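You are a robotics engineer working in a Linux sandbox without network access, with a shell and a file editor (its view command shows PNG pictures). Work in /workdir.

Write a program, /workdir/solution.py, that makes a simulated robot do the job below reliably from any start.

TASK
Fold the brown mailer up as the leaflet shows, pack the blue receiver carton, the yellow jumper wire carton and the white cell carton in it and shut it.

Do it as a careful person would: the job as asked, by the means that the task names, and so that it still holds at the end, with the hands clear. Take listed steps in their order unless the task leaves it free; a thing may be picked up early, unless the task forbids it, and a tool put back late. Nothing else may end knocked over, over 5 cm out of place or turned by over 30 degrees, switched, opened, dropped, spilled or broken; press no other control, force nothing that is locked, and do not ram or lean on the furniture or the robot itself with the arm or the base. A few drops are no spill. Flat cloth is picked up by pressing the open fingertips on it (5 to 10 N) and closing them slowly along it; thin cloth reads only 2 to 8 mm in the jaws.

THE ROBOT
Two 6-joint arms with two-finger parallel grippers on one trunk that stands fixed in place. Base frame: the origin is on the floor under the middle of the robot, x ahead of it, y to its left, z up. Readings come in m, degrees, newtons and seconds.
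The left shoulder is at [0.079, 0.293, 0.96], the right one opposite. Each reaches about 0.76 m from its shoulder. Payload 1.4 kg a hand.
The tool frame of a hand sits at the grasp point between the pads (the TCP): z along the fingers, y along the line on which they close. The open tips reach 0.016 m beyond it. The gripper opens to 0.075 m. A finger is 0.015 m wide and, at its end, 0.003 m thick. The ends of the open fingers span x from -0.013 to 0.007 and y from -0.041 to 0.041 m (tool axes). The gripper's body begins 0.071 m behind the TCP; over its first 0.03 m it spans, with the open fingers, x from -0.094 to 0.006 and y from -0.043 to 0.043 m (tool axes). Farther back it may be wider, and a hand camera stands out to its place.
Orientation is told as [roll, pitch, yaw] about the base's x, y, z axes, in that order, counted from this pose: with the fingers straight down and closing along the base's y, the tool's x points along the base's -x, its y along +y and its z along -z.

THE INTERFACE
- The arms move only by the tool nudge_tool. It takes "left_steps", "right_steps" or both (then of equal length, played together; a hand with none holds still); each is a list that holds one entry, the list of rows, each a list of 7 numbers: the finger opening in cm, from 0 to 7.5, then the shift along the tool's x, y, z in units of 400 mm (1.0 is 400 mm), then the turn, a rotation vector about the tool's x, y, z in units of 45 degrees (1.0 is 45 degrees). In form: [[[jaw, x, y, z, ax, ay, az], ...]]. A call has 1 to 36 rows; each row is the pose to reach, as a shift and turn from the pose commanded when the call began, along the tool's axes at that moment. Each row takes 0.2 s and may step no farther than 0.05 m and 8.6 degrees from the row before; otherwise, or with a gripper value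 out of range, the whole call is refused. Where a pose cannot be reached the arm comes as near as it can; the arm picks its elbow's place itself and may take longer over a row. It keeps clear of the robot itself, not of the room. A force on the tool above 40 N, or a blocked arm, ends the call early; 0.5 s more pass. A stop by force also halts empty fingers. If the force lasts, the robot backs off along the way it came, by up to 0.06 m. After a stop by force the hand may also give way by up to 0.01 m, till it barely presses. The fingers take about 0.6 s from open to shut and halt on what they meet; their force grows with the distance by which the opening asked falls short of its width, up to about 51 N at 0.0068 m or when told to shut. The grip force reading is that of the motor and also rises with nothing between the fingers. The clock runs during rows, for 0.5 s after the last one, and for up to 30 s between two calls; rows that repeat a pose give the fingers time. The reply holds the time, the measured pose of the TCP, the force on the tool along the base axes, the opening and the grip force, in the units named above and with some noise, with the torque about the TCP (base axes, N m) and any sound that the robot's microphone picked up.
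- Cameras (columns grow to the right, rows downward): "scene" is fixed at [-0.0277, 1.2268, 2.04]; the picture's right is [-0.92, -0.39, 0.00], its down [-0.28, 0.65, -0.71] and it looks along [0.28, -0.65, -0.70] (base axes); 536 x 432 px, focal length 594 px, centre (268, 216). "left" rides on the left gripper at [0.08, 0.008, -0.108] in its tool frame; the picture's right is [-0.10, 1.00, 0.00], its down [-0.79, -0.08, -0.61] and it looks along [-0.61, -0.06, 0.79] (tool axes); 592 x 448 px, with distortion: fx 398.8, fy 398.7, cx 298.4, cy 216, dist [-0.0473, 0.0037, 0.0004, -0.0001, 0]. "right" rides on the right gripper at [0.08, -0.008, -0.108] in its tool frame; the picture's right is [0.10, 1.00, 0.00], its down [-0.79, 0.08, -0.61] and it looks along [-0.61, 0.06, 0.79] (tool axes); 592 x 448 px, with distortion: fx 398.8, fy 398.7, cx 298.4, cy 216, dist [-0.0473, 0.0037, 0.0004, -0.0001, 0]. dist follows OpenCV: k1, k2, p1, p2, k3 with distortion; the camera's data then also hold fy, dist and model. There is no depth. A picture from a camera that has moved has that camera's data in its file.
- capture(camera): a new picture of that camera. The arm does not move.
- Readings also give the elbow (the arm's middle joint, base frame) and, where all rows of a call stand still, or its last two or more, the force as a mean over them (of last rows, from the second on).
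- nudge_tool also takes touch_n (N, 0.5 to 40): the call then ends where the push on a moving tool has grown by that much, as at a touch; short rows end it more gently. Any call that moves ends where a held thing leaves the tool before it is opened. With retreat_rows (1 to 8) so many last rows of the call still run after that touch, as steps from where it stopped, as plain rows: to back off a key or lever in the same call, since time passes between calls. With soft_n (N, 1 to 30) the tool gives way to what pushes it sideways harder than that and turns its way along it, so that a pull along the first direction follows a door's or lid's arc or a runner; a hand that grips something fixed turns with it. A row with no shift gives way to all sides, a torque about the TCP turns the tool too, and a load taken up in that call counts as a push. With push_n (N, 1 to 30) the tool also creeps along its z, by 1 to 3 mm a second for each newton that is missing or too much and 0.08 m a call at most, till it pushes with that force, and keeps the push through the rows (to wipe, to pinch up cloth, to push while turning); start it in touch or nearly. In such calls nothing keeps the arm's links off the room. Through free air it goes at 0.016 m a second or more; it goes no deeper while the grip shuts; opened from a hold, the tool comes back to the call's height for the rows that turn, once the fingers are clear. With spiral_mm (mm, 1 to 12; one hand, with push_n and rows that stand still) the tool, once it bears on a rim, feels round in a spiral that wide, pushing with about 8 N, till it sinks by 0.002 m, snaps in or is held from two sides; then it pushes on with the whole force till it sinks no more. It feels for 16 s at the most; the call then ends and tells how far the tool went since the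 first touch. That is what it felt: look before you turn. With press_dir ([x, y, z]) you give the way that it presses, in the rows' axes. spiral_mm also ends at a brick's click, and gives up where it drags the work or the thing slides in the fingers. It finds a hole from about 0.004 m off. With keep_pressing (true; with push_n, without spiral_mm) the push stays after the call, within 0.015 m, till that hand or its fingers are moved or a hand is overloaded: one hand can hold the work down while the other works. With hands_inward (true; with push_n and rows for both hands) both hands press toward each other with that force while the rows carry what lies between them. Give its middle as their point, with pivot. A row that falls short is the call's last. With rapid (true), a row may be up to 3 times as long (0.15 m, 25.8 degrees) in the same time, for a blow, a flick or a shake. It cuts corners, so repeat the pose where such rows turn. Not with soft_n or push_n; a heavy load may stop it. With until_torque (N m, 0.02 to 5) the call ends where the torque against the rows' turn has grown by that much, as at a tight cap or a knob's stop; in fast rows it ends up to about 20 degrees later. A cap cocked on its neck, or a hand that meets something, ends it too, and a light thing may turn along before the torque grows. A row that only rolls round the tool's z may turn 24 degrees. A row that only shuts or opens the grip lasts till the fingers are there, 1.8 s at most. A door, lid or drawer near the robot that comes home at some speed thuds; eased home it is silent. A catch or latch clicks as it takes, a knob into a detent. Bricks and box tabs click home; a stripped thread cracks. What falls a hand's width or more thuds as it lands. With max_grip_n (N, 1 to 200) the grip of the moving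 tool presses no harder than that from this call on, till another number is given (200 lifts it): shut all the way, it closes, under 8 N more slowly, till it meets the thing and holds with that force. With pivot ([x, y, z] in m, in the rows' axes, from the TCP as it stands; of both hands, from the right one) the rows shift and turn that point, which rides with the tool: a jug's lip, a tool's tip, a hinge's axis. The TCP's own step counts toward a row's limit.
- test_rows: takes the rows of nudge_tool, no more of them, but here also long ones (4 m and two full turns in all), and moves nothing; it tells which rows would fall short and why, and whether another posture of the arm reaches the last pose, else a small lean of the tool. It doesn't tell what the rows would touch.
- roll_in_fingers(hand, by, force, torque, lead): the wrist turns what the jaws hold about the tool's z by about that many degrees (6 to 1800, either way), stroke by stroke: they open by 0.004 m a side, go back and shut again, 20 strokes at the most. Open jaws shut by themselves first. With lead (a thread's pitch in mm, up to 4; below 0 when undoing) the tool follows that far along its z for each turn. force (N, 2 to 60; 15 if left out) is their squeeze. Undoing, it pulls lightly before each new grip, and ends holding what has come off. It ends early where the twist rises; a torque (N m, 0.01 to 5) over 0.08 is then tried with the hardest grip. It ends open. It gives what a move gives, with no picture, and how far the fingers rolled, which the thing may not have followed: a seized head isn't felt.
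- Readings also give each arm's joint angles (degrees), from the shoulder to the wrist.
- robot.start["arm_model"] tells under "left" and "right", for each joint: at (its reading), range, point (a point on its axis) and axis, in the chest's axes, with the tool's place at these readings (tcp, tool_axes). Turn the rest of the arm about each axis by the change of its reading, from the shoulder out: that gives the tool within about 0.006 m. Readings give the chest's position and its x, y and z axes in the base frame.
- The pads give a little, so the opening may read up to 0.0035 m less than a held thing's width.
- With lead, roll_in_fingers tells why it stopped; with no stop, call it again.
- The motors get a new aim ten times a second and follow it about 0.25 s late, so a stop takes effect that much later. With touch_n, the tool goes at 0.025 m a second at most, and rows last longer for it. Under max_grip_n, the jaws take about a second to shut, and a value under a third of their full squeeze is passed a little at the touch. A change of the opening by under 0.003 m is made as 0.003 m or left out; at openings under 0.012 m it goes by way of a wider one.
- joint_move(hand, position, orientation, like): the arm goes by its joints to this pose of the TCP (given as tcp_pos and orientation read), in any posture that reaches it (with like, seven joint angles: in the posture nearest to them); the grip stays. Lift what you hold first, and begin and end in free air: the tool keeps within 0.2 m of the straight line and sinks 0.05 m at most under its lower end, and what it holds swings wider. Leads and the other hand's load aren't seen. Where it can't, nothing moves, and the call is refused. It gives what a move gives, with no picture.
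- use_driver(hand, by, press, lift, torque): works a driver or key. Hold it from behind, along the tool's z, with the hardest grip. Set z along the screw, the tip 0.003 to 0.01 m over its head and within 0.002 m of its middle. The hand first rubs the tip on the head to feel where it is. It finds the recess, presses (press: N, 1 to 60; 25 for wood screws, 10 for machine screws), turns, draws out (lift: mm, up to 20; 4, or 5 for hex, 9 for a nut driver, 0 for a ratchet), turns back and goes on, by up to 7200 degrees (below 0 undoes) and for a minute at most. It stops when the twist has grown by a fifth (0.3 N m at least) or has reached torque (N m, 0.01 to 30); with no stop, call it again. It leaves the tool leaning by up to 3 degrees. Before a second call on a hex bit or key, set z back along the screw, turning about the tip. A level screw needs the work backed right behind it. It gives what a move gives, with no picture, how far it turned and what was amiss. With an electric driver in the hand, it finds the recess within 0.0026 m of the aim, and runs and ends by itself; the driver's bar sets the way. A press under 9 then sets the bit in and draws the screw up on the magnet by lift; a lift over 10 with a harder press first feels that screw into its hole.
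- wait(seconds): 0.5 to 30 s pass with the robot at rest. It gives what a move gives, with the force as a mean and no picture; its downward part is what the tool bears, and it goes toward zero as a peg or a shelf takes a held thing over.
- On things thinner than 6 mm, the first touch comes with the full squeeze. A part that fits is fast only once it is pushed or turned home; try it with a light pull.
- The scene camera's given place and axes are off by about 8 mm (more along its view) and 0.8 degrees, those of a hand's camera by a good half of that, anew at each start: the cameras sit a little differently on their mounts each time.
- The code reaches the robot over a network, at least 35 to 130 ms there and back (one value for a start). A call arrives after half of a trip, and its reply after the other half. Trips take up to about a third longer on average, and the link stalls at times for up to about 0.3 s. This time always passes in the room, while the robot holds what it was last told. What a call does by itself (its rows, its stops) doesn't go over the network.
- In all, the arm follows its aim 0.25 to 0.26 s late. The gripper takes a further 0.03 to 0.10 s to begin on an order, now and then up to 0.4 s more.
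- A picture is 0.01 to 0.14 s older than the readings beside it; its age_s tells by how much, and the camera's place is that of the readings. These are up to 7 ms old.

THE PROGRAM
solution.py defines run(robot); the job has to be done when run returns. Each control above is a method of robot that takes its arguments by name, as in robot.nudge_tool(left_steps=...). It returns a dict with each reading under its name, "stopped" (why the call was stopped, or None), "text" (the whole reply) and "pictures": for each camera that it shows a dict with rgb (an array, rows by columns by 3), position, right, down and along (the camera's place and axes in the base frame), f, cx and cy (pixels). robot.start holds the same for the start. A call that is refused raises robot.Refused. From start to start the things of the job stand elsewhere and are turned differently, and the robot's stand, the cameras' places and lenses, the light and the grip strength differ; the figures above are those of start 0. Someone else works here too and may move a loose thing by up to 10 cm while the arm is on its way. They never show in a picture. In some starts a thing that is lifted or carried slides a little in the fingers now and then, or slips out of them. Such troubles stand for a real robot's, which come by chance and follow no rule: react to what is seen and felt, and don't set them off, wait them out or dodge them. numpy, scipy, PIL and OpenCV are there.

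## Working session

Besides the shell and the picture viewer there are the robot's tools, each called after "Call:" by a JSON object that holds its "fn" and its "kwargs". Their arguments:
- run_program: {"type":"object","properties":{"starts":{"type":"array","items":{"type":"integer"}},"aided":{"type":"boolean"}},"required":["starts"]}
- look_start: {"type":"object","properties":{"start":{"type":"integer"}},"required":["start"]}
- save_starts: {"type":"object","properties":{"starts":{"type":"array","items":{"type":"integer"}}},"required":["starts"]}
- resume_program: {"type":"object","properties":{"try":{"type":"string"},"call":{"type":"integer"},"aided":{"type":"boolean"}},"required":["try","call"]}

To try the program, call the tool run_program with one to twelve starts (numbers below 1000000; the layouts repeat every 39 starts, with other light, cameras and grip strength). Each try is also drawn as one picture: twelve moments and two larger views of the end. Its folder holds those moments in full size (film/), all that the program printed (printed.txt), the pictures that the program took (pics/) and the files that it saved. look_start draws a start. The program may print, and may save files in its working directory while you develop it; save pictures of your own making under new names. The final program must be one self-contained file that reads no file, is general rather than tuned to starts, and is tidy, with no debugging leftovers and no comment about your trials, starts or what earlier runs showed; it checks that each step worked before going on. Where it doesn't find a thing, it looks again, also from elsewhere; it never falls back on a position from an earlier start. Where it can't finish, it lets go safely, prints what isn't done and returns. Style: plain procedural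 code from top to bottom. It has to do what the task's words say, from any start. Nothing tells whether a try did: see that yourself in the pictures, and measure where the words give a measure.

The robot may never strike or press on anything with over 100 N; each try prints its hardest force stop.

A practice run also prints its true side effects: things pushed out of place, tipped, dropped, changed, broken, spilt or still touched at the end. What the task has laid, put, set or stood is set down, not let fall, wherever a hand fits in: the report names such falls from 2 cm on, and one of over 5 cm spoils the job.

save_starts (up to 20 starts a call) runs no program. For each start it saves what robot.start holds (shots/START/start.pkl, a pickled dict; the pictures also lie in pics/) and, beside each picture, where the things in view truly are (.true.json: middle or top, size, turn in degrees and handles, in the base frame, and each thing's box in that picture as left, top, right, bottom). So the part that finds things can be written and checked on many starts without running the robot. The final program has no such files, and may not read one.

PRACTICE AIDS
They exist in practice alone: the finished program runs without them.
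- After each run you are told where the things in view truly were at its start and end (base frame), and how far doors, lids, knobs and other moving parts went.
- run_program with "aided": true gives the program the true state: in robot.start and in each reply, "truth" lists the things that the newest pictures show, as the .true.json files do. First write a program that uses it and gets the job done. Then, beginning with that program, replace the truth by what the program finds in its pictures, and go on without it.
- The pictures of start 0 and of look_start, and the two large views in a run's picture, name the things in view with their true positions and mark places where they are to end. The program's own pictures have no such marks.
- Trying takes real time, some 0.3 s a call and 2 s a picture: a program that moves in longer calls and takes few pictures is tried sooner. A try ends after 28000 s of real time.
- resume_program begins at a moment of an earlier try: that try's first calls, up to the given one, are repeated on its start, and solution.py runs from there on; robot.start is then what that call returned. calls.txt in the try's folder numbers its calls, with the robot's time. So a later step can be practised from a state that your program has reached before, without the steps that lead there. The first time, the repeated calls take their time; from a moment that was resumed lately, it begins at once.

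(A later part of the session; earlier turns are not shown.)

```bash
cd /workdir && sed -n 420,900p solution.py
```

```text
PANELS = make_panels()


def panel_poses(box, angles):
    """For each panel, the pose that takes it from the flat blank to where it is at these crease angles."""
    poses = {None: box}
    for name, (parent, way, crease, _) in PANELS.items():
        axes, pivot = spin(np.cross(way, Z), angles.get(name, 0.0)), way * crease + Z * BOARD / 2
        poses[name] = poses[parent] @ frame(axes, pivot - axes @ pivot)
    return poses


# ----------------------------------------------------------------- cameras

def take(name):
    """A picture with its lens and, for a hand's camera, the joint angles that go with it."""
    return view_of(name, ask("capture", camera=name)["pictures"][name])


def view_of(name, data):
    axes = Rotation.from_matrix(np.array([data["right"], data["down"], data["along"]]).T).as_matrix()
    view = {"name": name, "rgb": np.asarray(data["rgb"]), "pose": frame(axes, data["position"]),
            "focal": np.array([data["f"], data.get("fy", data["f"])]),
            "centre": np.array([data["cx"], data["cy"]]) - 0.5,
            "lens": np.array(data.get("dist", np.zeros(5)), float)}
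    if name in HANDS:
        arm = arms[name]
        read = shifted(view["pose"], arm["shift"]) @ np.linalg.inv(camera_mount(name))
        view["q"] = inverse(name, read, read_joints(name))[0]
        view["jaw"] = world["reply"][name + "_grip_width"]
        view["pose"] = forward(name, view["q"] + arm["offset"]) @ arm["mount"]
    elif "scene" in world:
        view["pose"] = world["scene"]
    view["free"] = free_pixels(view)
    return view


def project(view, points, pose=None):
    pose = view["pose"] if pose is None else pose
    local = (np.asarray(points) - pose[:3, 3]) @ pose[:3, :3]
    depth = np.maximum(local[..., 2], 1e-3)
    x, y = local[..., 0] / depth, local[..., 1] / depth
    square = np.minimum(x * x + y * y, 2.0)
    k1, k2, p1, p2, k3 = view["lens"]
    gain = 1 + square * (k1 + square * (k2 + square * k3))
    bent = np.stack([x * gain + 2 * p1 * x * y + p2 * (square + 2 * x * x),
                     y * gain + 2 * p2 * x * y + p1 * (square + 2 * y * y)], -1)
    return bent * view["focal"] + view["centre"]


def sample(image, pixels, outside=np.nan, order=1):
    return map_coordinates(image, [pixels[..., 1], pixels[..., 0]], order=order, cval=outside)


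FINGER = np.array([(0.0065, 0.0, 0.0), (0.0065, 0.0025, 0.0), (-0.006, 0.0, 0.0), (-0.006, 0.0025, 0.0),
                   (0.0065, 0.0, -0.075), (0.0065, 0.027, -0.072), (-0.075, 0.0, -0.062), (-0.075, 0.027, -0.062)])


def finger_corners(jaw):
    return [(FINGER + (0, jaw / 2, 0)) * (1, side, 1) for side in (-1, 1)]


def free_pixels(view):
    """Zero where the camera's own gripper, or for the scene camera an arm, may be in the picture."""
    free = np.ones(view["rgb"].shape[:2], np.uint8)
    if view["name"] in HANDS:
        arm = arms[view["name"]]
        body = [(x, y, -0.072) for x in (0.004, -0.09) for y in (-0.06, 0.06)] + [(0.004, y, -0.1) for y in (-0.06, 0.06)]
        hulls = [project(view, corners, arm["mount"]) for corners in finger_corners(view["jaw"]) + [np.array(body)]]
        width = 7 if arm.get("calibrated") else 41
    else:
        hulls, width = [], 5
        for hand in HANDS:
            points, _, pose = chain(hand, arms[hand]["q"])
            parts = finger_corners(arms[hand]["jaw"]) + [GRIPPER_BODY, np.vstack([GRIPPER_CAMERA, (0, 0, -0.14)])]
            joints = [*points[1:4], *place(pose, [(-0.044, 0, -0.2), (-0.044, 0, -0.12)])]
            links = [np.vstack([end + 0.05 * np.vstack([np.eye(3), -np.eye(3)]) for end in ends]) for ends in zip(joints, joints[1:])]
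            hulls += [project(view, corners) for corners in [place(pose, part) for part in parts] + links]
    for pixels in hulls:
        cv2.fillConvexPoly(free, cv2.convexHull(pixels.clip(-2000, 2000).round().astype(np.int32)), 0)
    return cv2.erode(free, cv2.getStructuringElement(cv2.MORPH_ELLIPSE, (width, width)))


def top_view(view, image, xs, ys, z, pose=np.eye(4)):
    """An image as seen on a level grid; NaN where the camera doesn't see the grid."""
    gx, gy = np.meshgrid(xs, ys)
    pixels = project(view, place(pose, np.stack([gx, gy, np.full_like(gx, z)], -1)))
    return np.where(sample(view["free"], pixels, 0, 0) > 0, sample(image, pixels), np.nan)


def log_colours(view, blur=1.0):
    """The logarithms of a picture's red, green and blue."""
    return np.log(cv2.GaussianBlur(view["rgb"].astype(np.float32), (0, 0), blur) + 4).transpose(2, 0, 1)


def card_votes(view):
    """+1 where the picture has the card's colour, -1 where it has another, 0 where it can't tell."""
    red, green, blue = log_colours(view)
    lit = (green > np.percentile(green, 80) - 1.0) & (view["free"] > 0)
    warm = red - blue - np.clip(np.percentile((red - blue)[lit], 20), -0.15, 0.05) if lit.any() else red - blue
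    card = (warm > 0.22) & (warm < 0.85) & (red - green > -0.06) & (red - green < 0.29)
    return np.where(lit, np.where(card, 1.0, -1.0), 0.0).astype(np.float32)


# --------------------------------------------------------------- the blank
# Its frame: the middle of the base's underside, x to the right wall, y to the lid.

HALF_OUTLINE = np.array([
    (10, -116.6), (87.3, -116.6), (87.3, -114.8), (111, -113.5), (135.6, -100), (135.6, -61), (132, -58),
    (90, -58), (90, -55.5), (153.9, -55.5), (153.9, -52.3), (220.3, -48.3), (220.3, 48.3), (153.9, 52.3),
    (153.9, 55.5), (90, 55.5), (90, 58), (132, 58), (135.6, 61), (135.6, 100), (111, 113.5), (87.3, 114.8),
    (80, 118), (90, 120), (101, 125.5), (111, 133), (122, 146), (133, 164), (133, 196), (81, 215.5),
    (81, 222), (76, 222), (76, 265), (71, 277), (60, 281.5), (0, 281.5)]) / 1000
OUTLINE = np.vstack([HALF_OUTLINE, HALF_OUTLINE[::-1] * (-1, 1)])
SLOT = np.array([(82, 17), (82, 39), (86.5, 39), (86.5, 17)]) / 1000


def outline_marks():
    """Points along the blank's cut edges and slots, with their outward directions."""
    edges = list(zip(HALF_OUTLINE, HALF_OUTLINE[1:]))
    for slot in (SLOT, SLOT[::-1] * (1, -1)):
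        edges += list(zip(slot, np.roll(slot, -1, 0)))
    points, outward = [], []
    for a, b in edges:
        length = np.linalg.norm(b - a)
        if length < 0.008 or 0.055 < abs(a[1]) < 0.059 and a[1] == b[1]:
            continue
        for along in np.arange(0.003, length - 0.0029, 0.005):
            for side in (1, -1):
                points.append(np.r_[(a + (b - a) * along / length) * (side, 1), BOARD])
                outward.append(np.array([(b[1] - a[1]) * side, a[0] - b[0], 0]) / length)
    return np.array(points), np.array(outward)


def search_blank(views, near=None):
    """The flat blank's rough pose and how well it fits, by matching its shape to the card's colour."""
    cell, half = 0.005, 64
    xs, ys, angles = np.arange(-0.15, 1.0, cell), np.arange(-0.5, 0.8, cell), np.radians(np.arange(0, 360, 3))
    if near is not None:
        xs, ys = (near[axis, 3] + cell * np.arange(-half - 12, half + 13) for axis in (0, 1))
        angles = heading(near) + np.radians(np.arange(-12, 13, 2))
    votes = sum(np.nan_to_num(top_view(v, card_votes(v), xs, ys, TABLE + BOARD)) for v in views)
    votes, best = np.clip(votes, -1, 1).astype(np.float32), (-1, None)
    for angle in angles:
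        shape = np.zeros((2 * half + 1,) * 2, np.uint8)
        corners = OUTLINE @ turn(Z * angle)[:2, :2].T / cell + half
        cv2.fillPoly(shape, [(corners * 16).round().astype(np.int32)], 1, shift=4)
        rim = cv2.dilate(shape, np.ones((9, 9), np.uint8)) - shape
        pattern = (0.5 * shape / shape.sum() - 0.5 * rim / rim.sum()).astype(np.float32)
        _, score, _, (i, j) = cv2.minMaxLoc(cv2.matchTemplate(votes, pattern, cv2.TM_CCORR))
        if score > best[0]:
            best = (score, flat_frame(xs[i + half], ys[j + half], angle))
    return best[1], best[0]


def find_edges(view, image, points, outward, reach, least, pose=None):
    """Seeks a fall of the image across each mark; gives the marks found, their pixels and directions."""
    pixels = project(view, points, pose)
    along = project(view, points + np.cross(Z, outward) * 1e-3, pose) - pixels
    across = unit(along[:, ::-1] * (1, -1) + 1e-9)
    across *= np.sign(((project(view, points + outward * 1e-3, pose) - pixels) * across).sum(1))[:, None]
    steps = np.arange(-reach - 1, reach + 1.01, 0.25)
    line = pixels[:, None] + steps[:, None] * across[:, None]
    profile = sample(image, line)
    fall = np.nan_to_num(profile[:, :-8] - profile[:, 8:]) * sample(view["free"], line[:, 4:-4], 0, 0)
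    index = fall.argmax(1)
    found = (fall.max(1) > least) & (index > 0) & (index < fall.shape[1] - 1)
    found &= sample(view["free"], pixels, 0, 0) > 0
    return found, (pixels + steps[4:-4][index][:, None] * across)[found], across[found]


def nudged(pose, change):
    return frame(turn(change[:3]) @ pose[:3, :3], pose[:3, 3] + change[3:])


def fit_camera(view, blank, reaches=(20, 12, 8, 5, 3, 2)):
    """Fits the camera's pose to the blank's edges, and keeps in the view how the camera sees the blank."""
    rgb = cv2.GaussianBlur(view["rgb"].astype(np.float32), (0, 0), 0.8)
    image = rgb[..., 0] - rgb[..., 2]
    marks, outward = outline_marks()
    points, outward = place(blank, marks), outward @ blank[:3, :3].T
    pose = view["pose"]
    for reach in reaches:
        found, pixels, across = find_edges(view, image, points, outward, reach, 12, pose)
        if found.sum() < 30:
            return False

        def misses(change):
            now = nudged(pose, change)
            prior = np.r_[turn_of(now[:3, :3] @ view["pose"][:3, :3].T) / 0.03, (now - view["pose"])[:3, 3] / 0.008]
            return np.r_[((project(view, points[found], now) - pixels) * across).sum(1), prior * reach / 4]

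        fit = least_squares(misses, np.zeros(6), loss="cauchy", f_scale=max(0.5, reach / 4))
        pose = nudged(pose, fit.x)
    good = np.abs(fit.fun[:-6]) < 1.2
    view["sees"] = np.linalg.inv(pose) @ blank
    seen = sample(view["free"], project(view, points, pose), 0, 0).sum()
    return good.sum() > max(40, 0.55 * seen)


def fingertip_pixels(views):
    """Where the two open fingers end in a hand's pictures."""
    grey = np.percentile([view["rgb"].astype(np.float32).mean(2) for view in views], 70, axis=0)
    mount = camera_mount(views[0]["name"])
    tips = []
    for corners in finger_corners(views[0]["jaw"]):
        u, v = project(views[0], corners[0], mount).round().astype(int)
        patch = cv2.resize(grey[v - 35:v + 55, u - 45:u + 45], None, fx=4, fy=4, interpolation=cv2.INTER_CUBIC)
        dark = patch < (np.percentile(patch[240:], 10) + np.median(patch[:80])) / 2
        _, labels, stats, _ = cv2.connectedComponentsWithStats(dark.astype(np.uint8))
        rows, columns = np.nonzero(labels == 1 + stats[1:, cv2.CC_STAT_AREA].argmax())
        end = np.argsort(rows, kind="stable")[:600]
        tips.append((np.array([columns[end].mean(), rows[end].mean()]) + 0.5) / 4 - 0.5 + (u - 45, v - 35))
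    return np.array(tips)


# ------------------------------------------------------ tracking the mailer

RANGES = {"front": (0, 110), "back": (0, 110), "lid": (-20, 94), "tuck": (-10, 125), "front ear": (-20, 135),
          "back ear": (-30, 135), "wing": (-15, 135), "outer": (0, 90), "top": (0, 99), "inner": (0, 110)}


def make_marks():
    """Points along all cut edges and creases: their panel, place, outward direction and whether on a crease."""
    marks = []
    for index, (name, (parent, way, crease, corners)) in enumerate(PANELS.items()):
        corners = np.c_[corners, np.full(len(corners), BOARD / 2)]
        hinges = [(other[1], other[2]) for other in PANELS.values() if other[0] == name]
        for a, b in zip(corners, np.roll(corners, -1, 0)):
            length = np.linalg.norm(b - a)
            if length < 0.005 or any(max(abs(a @ way - at), abs(b @ way - at)) < 1e-4 for way, at in hinges):
                continue
            outward = np.cross(b - a, Z) / length
            outward *= np.sign(outward @ (a - corners.mean(0)))
            folds = bool(parent) and max(abs(a @ way - crease), abs(b @ way - crease)) < 1e-4
            count = max(1, round(length / 0.005))
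            marks += [(index, a + (b - a) * (k + 0.5) / count, outward, folds) for k in range(count)]
    return [np.array(column) for column in zip(*marks)]


MARK_PANEL, MARK_POINT, MARK_OUTWARD, MARK_FOLDS = make_marks()
PARENT = np.array([list(PANELS).index(panel[0] or "base") for panel in PANELS.values()])
HULLS = [ConvexHull(panel[3]).equations for panel in PANELS.values()]


def stacked_poses(box, angles):
    return np.array([pose for name, pose in panel_poses(box, angles).items() if name])


def hidden(eye, points, poses, owners=()):
    """Which points lie behind a panel, seen from the eye; the panels that they belong to don't count."""
    result = np.zeros(len(points), bool)
    depth = np.linalg.norm(points - eye, axis=1)
    for index, (pose, hull) in enumerate(zip(poses, HULLS)):
        begin, rays = (eye - pose[:3, 3]) @ pose[:3, :3], (points - eye) @ pose[:3, :3]
        share = (BOARD / 2 - begin[2]) / np.where(np.abs(rays[:, 2]) < 1e-9, 1e-9, rays[:, 2])
        hits = begin[:2] + share[:, None] * rays[:, :2]
        behind = (share > 0) & ((1 - share) * depth > 0.001) & ((hits @ hull[:, :2].T + hull[:, 2]).max(1) < 0.0005)
        result |= behind & ~np.any([owner == index for owner in owners], axis=0)
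    return result


def visible_marks(view, poses):
    """The marks that a camera sees, each moved to the face of the board that shows its edge: panel, place, direction."""
    eye, own = view["pose"][:3, 3], poses[MARK_PANEL]
    points = np.einsum("nij,nj->ni", own[:, :3, :3], MARK_POINT) + own[:, :3, 3]
    outward, normal, parent = np.einsum("nij,nj->ni", own[:, :3, :3], MARK_OUTWARD), own[:, :3, 2], poses[PARENT[MARK_PANEL], :3, 2]
    facing, beyond, facing_parent = (((eye - points) * way).sum(1) for way in (normal, outward, parent))
    corner = (normal + parent) / np.maximum(1 + (normal * parent).sum(1), 0.8)[:, None]
    inner = (facing > 0) & (facing_parent > 0)
    shift = np.where(MARK_FOLDS[:, None], corner * np.where(inner, 1, -0.8)[:, None], -normal * np.sign(facing * beyond)[:, None])
    points = points + shift * BOARD / 2
    seen = ~MARK_FOLDS | ((normal * parent).sum(1) < 0.8)
    seen &= ~hidden(eye, points, poses, (MARK_PANEL, np.where(MARK_FOLDS, PARENT[MARK_PANEL], -1)))
    seen &= sample(view["free"], project(view, points), 0, 0) > 0
    local = np.einsum("nji,nj->ni", own[:, :3, :3], points - own[:, :3, 3])
    return MARK_PANEL[seen], local[seen], points[seen], np.cross(normal, outward)[seen]


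def colour_planes(view):
    """Brightness and warmth of a picture."""
    if "planes" not in view:
        rgb = cv2.GaussianBlur(view["rgb"].astype(np.float32), (0, 0), 0.7)
        view["planes"] = rgb.mean(2), rgb[..., 0] - rgb[..., 2]
    return view["planes"]


def edge_profiles(view, points, along, reach):
    """How plain an edge the picture has at each offset across a model's edges, 1 being plain; also the pixels there."""
    pixels = project(view, points)
    along = unit(project(view, points + along * 1e-3) - pixels + 1e-9)
    across = along[:, ::-1] * (1, -1)
    line = pixels[:, None] + np.arange(-reach - 1, reach + 1.01, 0.5)[:, None] * across[:, None]
    bright, warm = (np.mean([sample(plane, line + aside * along[:, None]) for aside in (-2.5, 0, 2.5)], axis=0)
                    for plane in colour_planes(view))
    steps = np.hypot((bright[:, 4:] - bright[:, :-4]) / 0.12, (warm[:, 4:] - warm[:, :-4]) / 0.085)
    steps = np.nan_to_num(steps) / (np.nan_to_num(bright, nan=100).mean(1, keepdims=True) + 12)
    return steps * sample(view["free"], line[:, 2:-2], 0, 0), line[:, 2:-2], across


def edge_support(view, box, angles, reach=1.5):
    """For each mark in sight, from 0 to 1, how plain an edge lies there; and weights that count each edge once."""
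    strength, line, _ = edge_profiles(view, *visible_marks(view, stacked_poses(box, angles))[2:], reach)
    pixels = line.mean(1)
    crowding = np.exp(-cdist(pixels, pixels, "sqeuclidean") / 40).sum(1)
    return (np.minimum(strength, 1) * np.exp(-np.linspace(-0.7, 0.7, strength.shape[1]) ** 2)).max(1), 1 / crowding


def fit_mailer(view, box, angles, loose, reaches, give=1.0):
    """Fits the mailer's pose and the loose panels' angles to a picture's edges; give allows for the camera's errors."""
    def state(values):
        return nudged(box, values[:6]), {**angles, **{name: angles.get(name, 0.0) + np.degrees(change)
                                                     for name, change in zip(loose, values[6:])}}

    def misses(values):
        poses = stacked_poses(*state(values))[panels]
        points = np.einsum("nij,nj->ni", poses[:, :3, :3], local) + poses[:, :3, 3]
        return np.r_[((project(view, points) - pixels) * across).sum(1), np.tile(values / spread, 8)]

    values = np.zeros(6 + len(loose))
    spread = np.r_[0.002 * give, 0.002 * give, 0.1, 0.02, 0.02, 0.0006 * give, [0.2] * len(loose)]
    for reach in reaches:
        panels, local, points, along = visible_marks(view, stacked_poses(*state(values)))
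        strength, line, across = edge_profiles(view, points, along, reach)
        peaks = np.zeros_like(strength)
        peaks[:, 1:-1] = strength[:, 1:-1] * (strength[:, 1:-1] >= np.maximum(strength[:, 2:], strength[:, :-2]))
        peaks = np.minimum(peaks, 3) * np.exp(-np.linspace(-1, 1, strength.shape[1]) ** 2)
        good = peaks.max(1) > 0.4
        panels, local, pixels, across = panels[good], local[good], line[good, peaks[good].argmax(1)], across[good]
        values = least_squares(misses, values, loss="cauchy", f_scale=max(1.0, reach / 4), x_scale=spread, max_nfev=6).x
    return state(values)


def scan_angle(view, box, angles, name, reach):
    """The angles with one panel turned to where a picture supports the mailer's edges best."""
    def score(trial):
        support, weight = edge_support(view, box, trial, reach)
        return (support - 0.5) @ weight - 0.01 * abs(trial[name] - angles.get(name, 0.0))

    low, high = RANGES[name.rstrip("+-")]
    trials = [{**angles, name: angle} for angle in np.arange(low, high + 1, 2.0 if name in ("back", "lid") else 3.0)]
    tucked_in = [{**trial, "tuck": 179 - trial["lid"]} for trial in trials if name == "lid" and trial["lid"] > 60]
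    return max(trials + tucked_in, key=score)


def free_panels():
    """The panels that no rolled side wall holds."""
    held = [name + SIGN[hand] for hand in world["rolled"] for name in ROLLED] + ["front", "back"] * len(world["rolled"])
    return [name for name in PANELS if name not in held + ["base"]]


def match_mailer(view, box, angles, names):
    """Fits the mailer to a hand's picture, the named panels at any angle: how well, its pose and its angles."""
    loose = [name for name in free_panels() if name in names or name in ("front", "back", "tuck") and angles.get("back", 0) > 6]
    box, angles = fit_mailer(view, box, angles, loose, (16, 12, 8, 5, 3))
    for reach, reaches in ((3, (8, 5, 3)), (2, (4, 2))):
        for name in names:
            if name in loose:
                angles = scan_angle(view, box, angles, name, reach)
        box, angles = fit_mailer(view, box, angles, loose, reaches)
    support, weight = edge_support(view, box, angles)
    return support @ weight / max(weight.sum(), 60), box, angles


def search_mailer(views, box, angles):
    """The mailer's rough pose round about an earlier one, by matching its silhouette to the card's colour."""
    def score(pose):
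        total = 0.0
        for view, votes in zip(views, all_votes):
            shape = np.zeros(votes.shape, np.uint8)
            pixels = (project(view, place(pose, np.vstack(outlines))).clip(-2000, 2000) * 4).round().astype(np.int32)
            for corners in np.split(pixels, np.cumsum([len(outline) for outline in outlines])[:-1]):
                cv2.fillConvexPoly(shape, corners, 1, shift=4)
            total += votes[shape > 0].sum() * (np.linalg.norm((view["pose"] - box)[:3, 3]) / view["focal"][0]) ** 2
        return total

    all_votes = [card_votes(view)[::4, ::4] for view in views]
    outlines = [place(pose, np.c_[panel[3], np.zeros(len(panel[3]))])
                for pose, panel in zip(stacked_poses(np.eye(4), angles), PANELS.values())]
    for step, count in ((0.025, 6), (0.01, 2), (0.004, 2)):
        shifts = step * np.arange(-count, count + 1)
        box = max((flat_frame(box[0, 3] + x, box[1, 3] + y, heading(box) + 6 * turned)
                   for x in shifts for y in shifts for turned in shifts), key=score)
    return box


def locate(hand, names):
    """Finds the mailer in new pictures of a hand's camera and the scene camera; tells whether it did."""
    view, scene = take(hand), take("scene")
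    fit = match_mailer(view, world["box"], world["angles"], names)
    if fit[0] < 0.82:
        starts = world["box"], search_mailer([view, scene], world["box"], world["angles"])
        fit = max((match_mailer(view, box, world["angles"], PANELS) for box in starts), key=lambda fit: fit[0])
    quality, box, angles = fit
    if quality < 0.75:
        return False
    box = flat_frame(*box[:2, 3], heading(box))
    if "scene" in world:
        second = fit_mailer(scene, box, angles, [], (3, 2, 2), 0.1)[0]
        support = edge_support(scene, second, angles, 1)[0]
        if support.sum() > max(60, 0.6 * len(support)) and np.all(np.array(gap(box, second)) < (0.008, 2)):
            box = shifted(box, 0.5 * (second - box)[:3, 3] * (1, 1, 0))
    world.update(box=box, angles=angles)
    return True


# ----------------------------------------------------- finding the cartons
# A carton's frame stands on the table under its middle, with x along its length.

CARTONS = {"blue": (0.062, 0.042, 0.017), "yellow": (0.070, 0.038, 0.016), "white": (0.050, 0.036, 0.018)}


def carton_planes(view, name):
    """An image that steps up by 1 or more into a carton of this colour, and one that is 1 on what such a top shows."""
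    red, green, blue = log_colours(view, 0.8)
    if name == "white":
        grey, tint = (red + green + blue) / 3, np.abs(cv2.blur(red - blue, (3, 3)))
        printed = cv2.blur(np.float32(cv2.morphologyEx(grey, cv2.MORPH_BLACKHAT, np.ones((9, 9))) > 0.15), (7, 7))
        return (grey - 2 * np.maximum(tint - 0.2, 0)) / 0.1, np.where(tint < 0.45, np.clip(printed * 10, 0.25, 2), -2.0)
    colour = blue - red if name == "blue" else np.minimum(red, green) - blue
    return colour / 0.3, np.where(colour > 0.7, 2.0, 0.0)


def match_carton(view, name, floor, middle, reach, cell, angles):
    """The best place for a carton on a floor round about a point, and the share of its outline that the picture shows."""
    length, width, height = CARTONS[name]
    half, count = np.round(np.array([width, length]) / 2 / cell).astype(int), round(reach / cell)
    near, far = max(1, round(0.0015 / cell)), round(0.004 / cell)
    margin = half.max() + far
    steps = cell * np.arange(-count - margin, count + margin + 1)
    plane, marks = carton_planes(view, name)
    best = (0.0, None)
    for angle in angles:
        pose = flat_frame(*middle, angle, floor)
        eye = place(np.linalg.inv(pose), view["pose"][:3, 3])
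        top, foot = (top_view(view, plane, steps, steps, z, pose) for z in (height, height * (name == "white")))
        score = 0
        for axis in (0, 1):
            for side in (1, -1):
                def falls(image):
                    fall = np.roll(image, side * near, axis) - np.maximum(*(np.roll(image, -side * k, axis) for k in (near, far)))
                    return np.nan_to_num(fall / (0.5 + np.abs(fall)))

                facing = np.expand_dims(side * (eye[1 - axis] - steps) > 0, 1 - axis)
                strip = (2 * half[1] + 1, 1) if axis == 0 else (1, 2 * half[0] + 1)
                score = score + np.roll(cv2.blur(np.where(facing, falls(foot), falls(top)), strip), -side * half[axis], axis) / 4
        inside = cv2.blur(np.nan_to_num(top_view(view, marks, steps, steps, height, pose)), tuple(2 * half[::-1] - 1))
        score = (score * np.clip(inside / 0.4, 0, 1))[margin:-margin, margin:-margin]
        _, value, _, (i, j) = cv2.minMaxLoc(score)
        if value > best[0]:
            best = value, pose @ frame(origin=(steps[margin + i], steps[margin + j], 0))
    return best


def spot_carton(view, name, middle, reach, floors=(TABLE,), least=0.55, swivel=90):
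    """A carton's pose from a picture, turned by at most swivel, on whichever of some floors its size fits best; or None."""
    def closer(floor):
        eye = view["pose"][:3, 3]
        spot = eye + (rough[:3, 3] - eye) * (floor - eye[2]) / (rough[2, 3] - eye[2])
        return match_carton(view, name, floor, spot[:2], 0.005, 0.0005, heading(rough) + np.radians(np.arange(-5, 6)))

    score, rough = match_carton(view, name, np.median(floors), middle, reach, 0.002, np.radians(np.arange(-swivel, swivel, 6)))
    if score < 0.6 * least:
        return None
    score, pose = max(map(closer, floors), key=lambda match: match[0])
    return pose if score > least else None


# ------------------------------------------------------------- calibration

def park_pose(hand):
    side = SIDE[hand]
    return tool((0.25, -0.36 * side, 0.93), yaw=15 * side)


def looking_pose(hand, target, distance, yaw, pitch, roll=0.0):
    """A pose from which the hand's camera has the target in the clear part of its picture."""
    camera = tool((0, 0, 0), yaw, pitch, roll) @ arms[hand]["mount"]
    sight = camera[:3, :3] @ unit([0, -0.2, 1])
    return tool(target - distance * sight - camera[:3, 3], yaw, pitch, roll)
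```

```bash
cd /workdir && sed -n 900,1480p solution.py
```

```text
    return tool(target - distance * sight - camera[:3, 3], yaw, pitch, roll)


def hand_corners(jaw=0.075):
    return np.vstack([GRIPPER_BODY, GRIPPER_CAMERA, *finger_corners(jaw)])


def survey(blank, count):
    """Pictures of the flat blank by each hand in turn, from postures that differ as much as they can."""
    views = []
    for hand in HANDS:
        middle = place(blank, BLANK_MIDDLE)
        home = (arms[hand]["point"][0] - middle) * (1, 1, 0)
        target = middle + max(0.04, np.linalg.norm(home) - 0.62) * unit(home)
        poses = [looking_pose(hand, target, distance, bearing(hand, target) + yaw, pitch, roll) for distance in (0.27, 0.34)
                 for yaw in (-60, -30, 0, 30, 60) for pitch in (-25, -5, 15) for roll in (-25, 0, 25)]
        corners = [place(pose, hand_corners()) for pose in poses]
        poses = [pose for pose, (xs, ys, zs) in zip(poses, np.transpose(corners, (0, 2, 1))) if zs.min() > TABLE + 0.06
                 and 0.17 < xs.min() and xs.max() < 0.62 and (SIDE[hand] * ys).max() < 0.22 and fits(hand, pose)]
        postures, used = np.array([solve(hand, pose) for pose in poses]), [view["q"] for view in world["views"] if view["name"] == hand]
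        for _ in range(min(count, len(poses))):
            news = np.min([np.linalg.norm(postures - q, axis=1) for q in used or [arms[hand]["q"]]], axis=0)
            used.append(postures[news.argmax()])
            with suppress(Hindered):
                travel(hand, poses[news.argmax()], 0.075, rest=2)
                view = take(hand)
                if fit_camera(view, search_blank([view], blank)[0]):
                    views.append(view)
        travel(hand, park_pose(hand))
    return views


def calibrate(views, blank):
    """Adds pictures of the blank at one place and fits that place, the joints' zero errors, the arms' stands and the
    cameras' mounts. An arm's stand is taken to make up for the zero errors under its shoulder. Tells whether all agrees."""
    def misses(values):
        backs, result = [np.linalg.inv(flat_frame(*row)) for row in values[30:].reshape(-1, 3)], []
        for hand, part in zip(HANDS, values[:30].reshape(2, 15)):
            mount, shift = nudged(camera_mount(hand), part[6:12]), part[12:] - arms[hand]["shift"]
            left_over = place(forward(hand, usual[hand] + part[:6]) - forward(hand, usual[hand]), -TIP) + part[12:]
            result += [part[:6] / (0.013, 0.013, 0.015, 0.035, 0.035, 0.035), part[6:9] / 0.006, part[9:12] / 0.003,
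                       left_over / 0.0015, (project(own[hand][0], tip_marks, mount) - tips[hand]).ravel() / 0.5]
            for view in own[hand]:
                error = backs[view["blank"]] @ shifted(forward(hand, view["q"] + part[:6]), shift) @ mount @ view["sees"]
                result += [(place(error, middle) - middle) / 0.001, turn_of(error[:3, :3]) / 0.006]
        return np.concatenate(result)

    if min(sum(view["name"] == hand for view in views) for hand in HANDS) < 2:
        return False
    views = world["views"] + [dict(view, blank=len(world["blanks"])) for view in views]
    blanks = world["blanks"] + [np.r_[blank[:2, 3], heading(blank)]]
    own = {hand: [view for view in views if view["name"] == hand] for hand in HANDS}
    usual = {hand: solve(hand, tool((0.34, -0.32 * SIDE[hand], 0.81))) for hand in HANDS}
    tips = {hand: fingertip_pixels(own[hand]) for hand in HANDS}
    tip_marks = np.array([(0.0047, side * (0.0375 + 0.0012), 0) for side in (-1, 1)])
    middle = np.array([0, 0.03, BOARD])
    fit = least_squares(misses, np.r_[np.zeros(30), np.ravel(blanks)], loss="soft_l1", f_scale=2.0, x_scale=0.01)
    if np.abs(fit.fun).max() > 9:
        return False
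    for hand, part in zip(HANDS, fit.x[:30].reshape(2, 15)):
        arm = arms[hand]
        arm.update(q=arm["q"] - arm["offset"] + part[:6], sent=shifted(arm["sent"], part[12:] - arm["shift"]))
        arm.update(offset=part[:6], mount=nudged(camera_mount(hand), part[6:12]), shift=part[12:], calibrated=True)
        arm["goal"] = forward(hand, arm["q"])
    world.update(box=flat_frame(*fit.x[-3:]), views=views, blanks=blanks)
    scene = take("scene")
    if fit_camera(scene, search_blank([scene], world["box"])[0], (5, 3, 2)):
        world["scene"] = world["box"] @ np.linalg.inv(scene["sees"])
    return True


def find_mailer():
    """Finds the flat blank and calibrates both arms and all cameras on it."""
    for hand in HANDS:
        synchronise(hand)
    for ahead in (None, 0.4, 0.52, 0.32):
        move({hand: [park_pose(hand)] for hand in HANDS}, 0.2, 0.075, 2)
        views = [take(name) for name in ("scene", *HANDS)]
        for hand in HANDS if ahead else ():
            target = np.array([ahead, 0.1 - 0.06 * SIDE[hand], TABLE])
            travel(hand, looking_pose(hand, target, 0.36, bearing(hand, target), -5), rest=2)
            views.append(take(hand))
            travel(hand, park_pose(hand))
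        blank, score = search_blank(views)
        if score > 0.25 and calibrate(survey(blank, 5), blank):
            return
    raise Unfinished("the flat mailer isn't found")


def calibrate_again():
    for hand in HANDS:
        travel(hand, park_pose(hand))
    return calibrate(survey(world["box"], 4), world["box"])


# ----------------------------------------------------------------- folding
# A bench frame stands on the table under the mailer with x ahead. Points on it are told as
# (ahead, outward, up), outward being the side of the hand concerned.

OTHER = {"left": "right", "right": "left"}
SIGN = {"left": "-", "right": "+"}


def bench_of(box=None):
    box = world["box"] if box is None else box
    quarters = np.round(heading(box) / (np.pi / 2))
    return box @ frame(turn(-Z * quarters * np.pi / 2))


def mirror(hand):
    return np.diag([1.0, -SIDE[hand], 1.0])


def hand_at(hand, bench, point, lean=0.0, pitch=0.0, yaw=0.0, touch=(0, 0, 0)):
    """The pose that puts a point of the hand at a point of the bench, the wrist leaning outward."""
    axes = spin(X, -lean) @ spin(Z, yaw) @ spin(Y, pitch) @ DOWN
    flip = mirror(hand)
    return bench @ frame(flip @ axes @ flip, flip @ (np.asarray(point, float) - axes @ touch))


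def push(hand, bench, inward=0.0, down=0.0):
    return bench[:3, :3] @ mirror(hand) @ (0, -inward, -down)


def backed_off(pose, distance):
    return pose @ frame(origin=(0, 0, -distance))


def room_for(pose, jaw):
    """How far the hand's hull in this pose stays from the mailer."""
    corners = hand_corners(jaw)
    points = place(pose, (corners[:, None] * 2 + corners).reshape(-1, 3) / 3)
    poses, rooms = panel_poses(world["box"], world["angles"]), []
    for name, (_, _, _, outline) in PANELS.items():
        local = place(np.linalg.inv(poses[name]), points)
        rooms.append(np.linalg.norm(local - np.clip(local, (*outline.min(0), 0), (*outline.max(0), BOARD)), axis=1).min())
    return min(rooms)


def travel_round(hand, pose, jaw=None, rest=0):
    """Takes a hand to a pose, by a detour where the mailer stands in its way."""
    @lru_cache(None)
    def leg(first, last):
        q = arms[hand]["q"] if first is None else solve(hand, stops[first], 0.5)
        path = joint_path(hand, q, pose if last is None else stops[last])
        return min(room_for(step, opening) for step in path), path

    begin, opening = arms[hand]["goal"], arms[hand]["jaw"] if jaw is None else jaw
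    x, y = world["box"][:2, 3]
    side = np.clip(y - SIDE[hand] * 0.23, -0.2, 0.4)
    stops = [tool((x + ahead, side, TABLE + 0.13), 10 * SIDE[hand], pitch) for ahead, pitch in ((-0.07, -15), (0.13, -30))]
    stops += [frame(end[:3, :3], (end[0, 3] - back, across, max(end[2, 3], TABLE + height))) for end in (begin, pose)
              for back, across, height in ((0.035, side, 0.11), (0.035, end[1, 3], 0.11), (0, end[1, 3], 0.27))]
    stops = [stop for stop in stops if fits(hand, stop, 1)]
    enough, ways = min(0.025, room_for(pose, 0.075) - 0.004, room_for(begin, opening) - 0.004), []
    for order in (order for count in range(3) for order in permutations(range(len(stops)), count)):
        rooms, paths = zip(*map(leg, (None, *order), (*order, None)))
        ways.append((min(rooms), sum(paths, [])))
        if min(rooms) > enough:
            break
    follow(hand, max(ways, key=lambda way: way[0])[1], 0.22, jaw, rest)


def stand_by(*hands):
    """Takes hands to their sides of the mailer, from where their cameras see it."""
    for hand in hands:
        pose = hand_at(hand, flat_frame(*world["place"], 0), (-0.08, 0.2, 0.19), 12, -17, -45)
        if gap(arms[hand]["goal"], pose)[0] > 1e-4:
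            travel_round(hand, pose, None if hand == "right" and world["carrying"] else 0.075, rest=2)


def withdraw():
    """Takes both hands off the work, the way their fingers point."""
    for hand in HANDS:
        synchronise(hand)
        pose, width = arms[hand]["goal"], world["reply"][hand + "_grip_width"]
        if pose[2, 3] < TABLE + 0.17 or room_for(pose, width) < 0.03:
            with suppress(Hindered):
                if not (hand == "right" and world["carrying"]):
                    go(hand, pose, jaw=min(0.075, width + 0.025 * (width > 0.001)), rest=2)
                go(hand, backed_off(shifted(pose, 0.01 * Z), 0.07), speed=0.08)
    world["holder"] = None


def recover():
    """Takes both hands off the work and back to their sides."""
    for _ in range(3):
        with suppress(Hindered):
            withdraw()
            return stand_by(*HANDS)
    raise Unfinished("the hands can't get clear of the work")


def look(hand, *panels):
    """Finds the mailer anew, and the angles of these panels; where a hand doesn't see it, the other one looks."""
    if locate(hand, panels):
        return
    free_front()
    for looker in (OTHER[hand], hand):
        travel_round(OTHER[looker], park_pose(OTHER[looker]))
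        stand_by(looker)
        if locate(looker, panels):
            return stand_by(*HANDS)
    raise Unfinished("the mailer is lost from sight")


def angle_of(panel):
    return world["angles"].get(panel, 0.0)


def work(hand, step, panels, least=0, done=None):
    """Does a step and looks at the panels that it moves, until the first of them is folded far enough."""
    if (hand, step.__name__) in world["done"]:
        return
    for _ in range(4):
        try:
            step(hand)
            stand_by(hand)
        except Hindered:
            recover()
        look(hand, *panels)
        if done() if done else angle_of(panels[0]) >= least:
            world["done"].append((hand, step.__name__))
            return
    raise Unfinished(f"the mailer's panel '{panels[0]}' doesn't stay folded")


def on_arc(hinge, radius, angle, ahead=0.0, proud=0.004):
    """A point just outside a panel that turns up about a crease which runs ahead."""
    cos, sin = np.cos(np.radians(angle)), np.sin(np.radians(angle))
    return ahead, hinge + radius * cos + proud * sin, BOARD / 2 + radius * sin - proud * cos


def hold_down(hand, bench, point, lean, pitch, high=0.08):
    """Presses the shut fingers on the card and leaves them there."""
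    def at(height):
        return hand_at(hand, bench, (*point, height), lean, pitch)

    travel(hand, at(high), 0.0, rest=2)
    go(hand, at(0.015), rest=1)
    go(hand, at(0.005), (at(0.004), -16 * Z), speed=0.04, rest=2)


def let_go(hand, high=0.08):
    pose = arms[hand]["goal"]
    go(hand, pose, shifted(pose, 0.02 * Z), speed=0.05)
    go(hand, shifted(pose, high * Z))


def get_under_tuck(hand, bench):
    """Lifts the tuck's cut edge by friction, then tips the outer finger under it."""
    def at(out, up, lean=4.6, pitch=0.0, yaw=-8.0):
        return hand_at(hand, bench, (0, 0.2815 + out, up), lean, pitch, yaw, (-0.005, 0.0375, 0))

    travel(hand, at(0.010, 0.06), 0.075, rest=2)
    go(hand, at(0.010, 0.01), rest=2)
    settle(hand)
    go(hand, at(0.008, 0.001), (at(0.006, 0), push(hand, bench, 0, 4)), speed=0.03, rest=1)
    force = push(hand, bench, 5.5, 0)
    go(hand, (at(0, 0), push(hand, bench, 4, 4)), (at(0, 0), push(hand, bench, 7, 4)), (at(0, 0), force), speed=0.03, rest=1)
    go(hand, (at(-0.001, 0.018), force), speed=0.03, rest=1)
    go(hand, (at(-0.001, 0.018, pitch=-30), force), (at(-0.001, 0.018, 20, -30, 0), force),
       (at(-0.001, 0.018, 40, -30, 0), 0.7 * force), at(-0.014, 0.016, 50, -15, 0), speed=0.03, rest=1)


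def across(hand, bench, angle):
    """The way in which a panel with a crease that runs ahead is pushed at this angle."""
    return push(hand, bench, np.sin(np.radians(angle)), -np.cos(np.radians(angle)))


def swing(hand, stages, force=2.0, limit=9.0):
    """Follows a panel through stages (pose, way to push, opening), with as much force as it takes to keep up."""
    for pose, along, jaw in stages:
        for _ in range(4):
            go(hand, (pose, force * along), speed=0.06, jaw=jaw, rest=1)
            lag = (pose - true_pose(hand))[:3, 3] @ along
            levers = jacobian_at(hand, arms[hand]["q"])[:3].T @ along
            before, force = force, np.clip(force + 0.7 * lag / np.sum(levers ** 2 / STIFFNESS), 0, limit)
            if lag < 0.007 or before == limit:
                break
    return force


# ----------------------------------------------------- front and back walls
# The blank is first turned until its lid points to the left.

PRESS_SPOTS = np.array([(x * side, y, 0) for side in (1, -1)
                        for x, y in ((0.11, -0.083), (0.125, 0), (0.11, 0.083), (0.105, 0.175), (0.19, 0))])
BLANK_MIDDLE = np.array([0.0, 0.05, 0.0])


def turning_path(blank, count=25):
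    """Poses that turn the blank about its own middle while they take it to the work place."""
    angle = heading(blank) - 2 * np.pi * (heading(blank) > np.radians(150))
    begin, end = place(blank, BLANK_MIDDLE)[:2], world["place"] + BLANK_MIDDLE[:2]
    return [flat_frame(*(begin + share * (end - begin)), angle * (1 - share)) @ frame(origin=-BLANK_MIDDLE)
            for share in np.linspace(0, 1, count)]


def pressing_pose(hand, blank, spot, height):
    point = place(blank, spot)
    pitch = np.interp(point[0], (0.28, 0.34, 0.5, 0.6), (5, -12, -15, -35))
    return hand_at(hand, flat_frame(*point[:2], 0), (0, 0, height), 20, pitch)


def spots_for(path):
    """A spot of the blank for each hand, as far apart as the hands can follow along a path; or None."""
    stages = path[0], path[len(path) // 2], path[-1]
    points = np.array([place(blank, PRESS_SPOTS) for blank in stages])
    usable = {hand: [i for i, spot in enumerate(PRESS_SPOTS) if points[:, i, 0].min() > world["near"] + 0.02
                     and all(can_press(hand, pressing_pose(hand, blank, spot, up)) for blank in stages for up in (0.003, 0.07))]
              for hand in HANDS}
    pairs = [(np.clip(points[:, i, 1] - points[:, j, 1], 0, 0.24).min() - 0.3 * np.abs(points[:, (i, j), 0] - 0.42).max(), i, j)
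             for i in usable["left"] for j in usable["right"] if (points[:, i, 1] - points[:, j, 1]).min() > 0.14]
    return dict(zip(HANDS, PRESS_SPOTS[list(max(pairs)[1:])])) if pairs else None


def stroke(path, spots, press=9.0):
    """Slides the flat blank along a path under shut fingers that press on spots of it."""
    def at(hand, blank, height=0.003):
        return pressing_pose(hand, blank, spots[hand], height)

    def pulled(hand, a, b):
        step = (at(hand, b) - at(hand, a))[:3, 3]
        return at(hand, b), press * (0.6 * step / (np.linalg.norm(step) + 1e-4) - Z)

    for hand in sorted(HANDS, key=lambda hand: hand in spots):
        travel(hand, at(hand, path[0], 0.07) if hand in spots else park_pose(hand), 0.0)
    move({hand: [at(hand, path[0], 0.015)] for hand in spots}, rest=1)
    move({hand: [at(hand, path[0], 0.004), (at(hand, path[0]), -press * Z)] for hand in spots}, 0.04, rest=2)
    move({hand: [pulled(hand, a, b) for a, b in zip(path, path[1:])] for hand in spots}, 0.3, rest=2)
    move({hand: [(at(hand, path[-1]), -2 * Z), at(hand, path[-1], 0.02), at(hand, path[-1], 0.07)] for hand in spots}, 0.08)
    world["box"] = path[-1]


def turn_blank():
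    """As long a stroke toward the work place as both hands can make, or else a straight one with the nearer hand."""
    box = world["box"]
    whole = turning_path(box)
    turns = max(1, np.ceil(abs(wrap(heading(whole[1]) - heading(box))) * 24 / np.radians(48)))
    for count in (turns, turns + 1, 2 * turns + 1):
        path = turning_path(box, int(16 * count + 1))[:17]
        spots = spots_for(path)
        if spots:
            break
    else:
        step = 0.06 * unit(place(whole[-1], BLANK_MIDDLE) - place(box, BLANK_MIDDLE))
        path = [shifted(box, share * step) for share in np.linspace(0, 1, 9)]
        spots = {"left" if box[1, 3] > 0 else "right": np.zeros(3)}
    stroke(path, spots)
    stand_by(*HANDS)
    look("right")


def blank_in_place():
    return np.linalg.norm(world["box"][:2, 3] - world["place"]) < 0.018 and abs(heading(world["box"])) < np.radians(9)


def wall_stage(hand, bench, angle, ahead, leans):
    """The shut fingers on the outside of the front or back wall."""
    pose = hand_at(hand, bench, on_arc(0.054, 0.05, angle, ahead), np.clip(115 - angle, *leans), -10)
    return pose, across(hand, bench, angle), 0.0


def place_blank():
    """Makes room for the folding and brings the flat blank to the work place."""
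    for _ in range(9):
        if blank_in_place():
            return
        try:
            clear_cartons()
            turn_blank()
        except Hindered:
            recover()
            look("right")
    raise Unfinished("the blank can't be slid to the work place")


def raise_back_wall(hand):
    """Swings lid and back wall up by the tuck's edge, then folds the wall well past upright and holds it there."""
    def edge(angle, out=0.0):
        return hand_at(hand, bench, on_arc(0.054, 0.213 + out, angle, 0, 0.0015), 48, -15, 0, (0, 0.0375, 0))

    def stage(angle):
        return wall_stage(hand, bench, angle, 0, (25, 65))

    if angle_of("back") < 6:
        place_blank()
    bench, begin = bench_of(), max(5.0, angle_of("back") - 6)
    hold_down("right", bench, (0, 0.035), 52, -10)
    if angle_of("back") < 6:
        get_under_tuck(hand, bench)
    else:
        travel(hand, edge(begin, 0.05))
    go(hand, *[edge(angle) for angle in np.linspace(begin, 115, 12)], speed=0.1, rest=3)
    go(hand, *[edge(angle) for angle in np.linspace(115, 44, 6)], edge(44, 0.04), speed=0.1)
    go(hand, hand_at(hand, bench, (0, 0.26, 0.09), 55, -12), jaw=0.0, rest=3)
    go(hand, backed_off(stage(42)[0], 0.1), stage(42)[0], speed=0.1)
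    swing(hand, [stage(angle) for angle in (55, 70, 85, 100, 112, 124, 134, 142, 148, 152)], 1, 9)
    for _ in range(4):
        ask("wait", seconds=30)
    go(hand, *[stage(angle)[0] for angle in np.linspace(135, 66, 8)], backed_off(stage(66)[0], 0.08), speed=0.08)
    world["angles"]["back"] = 80.0
    let_go("right", 0.05)
    go(hand, hand_at(hand, bench, (-0.02, 0.22, 0.12), 30, -10))
    stand_by("right")


def raise_front_wall(hand):
    """Tips the blank by its lid to get the fingers under the front wall, and folds that like the back wall."""
    def lid(angle, radius=0.195):
        return hand_at("left", bench, on_arc(0.054, radius, angle, 0, -0.004), 0, -10)

    def stage(angle):
        return wall_stage(hand, bench, angle, 0.04, (55, 62))

    def low(out, up):
        return hand_at(hand, bench, (0.04, out, up), 62, -10)

    bench = bench_of()
    travel(hand, low(0.15, 0.06), 0.0)
    travel_round("left", hand_at("left", bench, (0, 0.17, 0.27), 10, -20), 0.0)
    go("left", lid(96, 0.26), lid(96))
    go("left", *[lid(angle) for angle in np.linspace(96, 52, 10)], speed=0.08, rest=2)
    go(hand, low(0.13, 0.012), low(0.102, 0.005), rest=1)
    settle(hand)
    go("left", *[lid(angle) for angle in np.linspace(52, 100, 10)], speed=0.08, rest=2)
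    hold_down("left", bench, (-0.025, 0.012), 2, -26)
    swing(hand, [stage(angle) for angle in np.arange(15, 146, 10)], 4)
    ask("wait", seconds=25)
    go(hand, *[stage(angle)[0] for angle in np.linspace(140, 66, 8)], backed_off(stage(66)[0], 0.05), speed=0.06)
    world["angles"]["front"] = 83.0
    stand_by(hand)
    let_go("left", 0.11)


# --------------------------------------------------------------- the sides
# Here the lid points ahead.

HOLDS = {"right": ((0.435, 0.155, 0.066), (0.44, 0.15, 0.044)), "left": ((0.42, 0.10, 0.044), (0.44, 0.15, 0.044))}
ROLLED = {"front ear": 89.5, "back ear": 89.5, "outer": 89.6, "top": 84.0, "inner": 96.0}


def way_on(hand, bench, direction):
    return bench[:3, :3] @ mirror(hand) @ direction


def beside(hand, jaw=0.0):
    travel(hand, hand_at(hand, bench_of(), (0, 0.22, 0.12), 45, -15), jaw)


def pinch(hand, pose, force=200):
    """Shuts the jaws, a second time if a jolt halts them, and tells how thick the thing between them is."""
    try:
        move({hand: [pose]}, jaw=0.0, rest=5, max_grip_n=force)
    except Hindered:
        move({hand: [pose]}, 0.05, 0.0, 5, max_grip_n=force)
    return world["reply"][hand + "_grip_width"]


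def flap_stage(hand, bench, hinge, end, angle, radius, height, lean, pitch):
    """The shut fingers on the outside of a flap whose crease stands upright at the far (+1) or near (-1) end."""
    cos, sin = np.cos(np.radians(angle)), np.sin(np.radians(angle))
    proud = 0.0035 + 0.005 * abs(cos)
    point = end * (0.054 - radius * sin + proud * cos), hinge + radius * cos + proud * sin, height
    return hand_at(hand, bench, point, lean, pitch), way_on(hand, bench, (-end * cos, -sin, 0)), 0.0


def fold_flap(hand, stage, approach, top):
    """Folds a flap well past square and holds it there, so that it springs back to about square."""
    go(hand, *approach, jaw=0.0, speed=0.12, rest=1)
    settle(hand)
    go(hand, stage(-10)[0], speed=0.08)
    swing(hand, [stage(angle) for angle in np.linspace(5, top, 12)], 1.5, 6)
    ask("wait", seconds=20)
    go(hand, *[stage(angle)[0] for angle in np.linspace(top - 10, 62, 6)], backed_off(stage(62)[0], 0.07), speed=0.08)


def fold_back_ear(hand):
    """Folds the back ear in from the side, under the wing."""
    def stage(angle):
        height = np.interp(angle, (0, 80), (0.02, 0.03))
        give = 0.001 if world["rolled"] else np.interp(angle, (-10, 25, 70, 120), (0.006, 0.003, 0.004, 0.009))
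        return flap_stage(hand, shifted(bench, give * bench[:3, 0]), 0.0873, 1, angle,
                          np.interp(angle, (-35, -10), (0.045, 0.037)), height,
                          np.interp(angle, (0, 90), (60, 52)), np.interp(angle, (0, 50, 130), (-5, -15, -40)))

    bench = held_for(hand)
    beside(hand)
    fold_flap(hand, stage, [backed_off(stage(-35)[0], 0.07), stage(-35)[0]], 149 if world["rolled"] else 168)
    world["angles"]["back ear" + SIGN[hand]] = 92.0


def fold_front_ear(hand):
    def stage(angle):
        return flap_stage(hand, bench, 0.0873, -1, angle, 0.037, 0.036, 28, np.interp(angle, (-20, 20, 90, 140), (-22, -27, -20, -12)))

    bench = held_for(hand)
    travel(hand, hand_at(hand, bench, (-0.05, 0.17, 0.12), 30, -25), 0.0)
    fold_flap(hand, stage, [shifted(stage(-20)[0], 0.045 * Z), stage(-20)[0]], 147)
    world["angles"]["front ear" + SIGN[hand]] = 90.0


def right_back_wall(hand):
    """Pushes the back wall upright from behind, under the wing."""
    def at(ahead, out=0.075):
        return hand_at(hand, bench, (ahead, out, 0.034), 70, -2, 0, (0.0065, 0, 0))

    bench = held_for(hand)
    beside(hand)
    go(hand, hand_at(hand, bench, (0.02, 0.19, 0.09), 50, -10), at(0.085, 0.16), at(0.085), jaw=0.0, rest=1)
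    settle(hand)
    go(hand, at(0.062), (at(0.055), way_on(hand, bench, (-2, 0, 0))), speed=0.03, rest=2)
    go(hand, at(0.07), at(0.075, 0.10), speed=0.03)
    go(hand, at(0.075, 0.16), hand_at(hand, bench, (0.02, 0.20, 0.09), 30, -5))
    world["angles"]["back"] = 87.0


def roll_stage(hand, bench, outer, rolled, lean, jaw=None, outside=None):
    """The inner fingertip on the inner wall, which has rolled so far on the outer wall."""
    def toward(angle):
        return np.array([np.cos(np.radians(angle)), np.sin(np.radians(angle))])

    total = outer + rolled
    radius = np.interp(rolled, (100, 150), (0.042, 0.054))
    out, up = (np.array([0.0909, 0.0015]) + 0.063 * toward(outer) + 0.0067 * toward(outer + min(rolled, 90))
               + radius * toward(total) + 0.0025 * toward(total - 90))
    jaw = outside - out - 0.001 if jaw is None else jaw
    ahead, pitch = (np.interp(total, (60, 150), ends) for ends in ((0, 0.02), (-25, -44)))
    pose = hand_at(hand, bench, (ahead, out, up), lean, pitch, 0, (0.004, -jaw / 2 - 0.001, 0))
    return pose, across(hand, bench, min(total, 185)), jaw


def palm_press(hand, bench, force, lean=0.0):
    """The pose astride a rolled wall in which the palm bears on its top, and the wrench for that."""
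    pose = hand_at(hand, bench, (0.023, 0.087, 0.011), lean, -44)
    return pose, np.r_[-force * Z, np.cross(pose[:3, :3] @ (0.006, 0, -0.085), -force * Z)]


def tilt_under(hand, bench):
    """Has the holding hand tilt the mailer, and slips the outer finger under the raised edge of the side wall."""
    def low(out, up):
        return hand_at(hand, bench, (0, 0.2203 + out, up), 38, -20, 0, (0, 0.025, 0))

    holder, grip = OTHER[hand], arms[OTHER[hand]]["goal"]
    edge = bench @ frame(origin=mirror(holder) @ (0, 0.0909, 0))
    tilted = edge @ frame(spin(X, 6.5 * SIDE[holder]), 0.003 * Z) @ np.linalg.inv(edge) @ grip
    travel(hand, low(0.014, 0.06), 0.05, rest=2)
    go(hand, low(0.014, 0.009), rest=1)
    settle(hand)
    go(holder, grip, blend(grip, tilted, 0.5), tilted, speed=0.02, rest=2)
    go(hand, low(-0.018, 0.009), speed=0.04, rest=1)
    go(holder, blend(grip, tilted, 0.5), grip, (grip, -8 * Z), speed=0.02, rest=1)


def lift_side(hand):
    """Swings a side wall up by its cut edge."""
    def lifted(angle, out=0.0):
        return hand_at(hand, bench, on_arc(0.0909, 0.111 + out, angle, 0, 0.0015), 48, -20, 0, (0, 0.025, 0))

    bench = held_for(hand)
    if angle_of("outer" + SIGN[hand]) < 10:
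        tilt_under(hand, bench)
    else:
        travel(hand, lifted(10, 0.05), 0.05)
    go(hand, *[(lifted(a), across(hand, bench, a)) for a in np.linspace(10, 88, 12)], speed=0.08, rest=2)
    go(hand, *[lifted(a) for a in np.linspace(88, 35, 6)], lifted(35, 0.045), speed=0.1)
    world["angles"]["outer" + SIGN[hand]] = 60.0
    world["clicks"] = 0


def roll_side(hand):
    """Rolls the inner wall down over the ears and pinches the two walls together.
    A wall that is already bent over is first raised by the outer finger."""
    def stage(*values):
        return roll_stage(hand, bench, *values)

    def propped(angle, lean, jaw=0.075):
        ahead, pitch = (np.interp(lean, (10, 40), ends) for ends in ((0.012, -0.008), (-42, -28)))
        pose = hand_at(hand, bench, on_arc(0.0909, 0.05, angle, ahead, 0.0015), lean, pitch, 0, (0, jaw / 2, 0))
        return pose, across(hand, bench, angle), jaw
```

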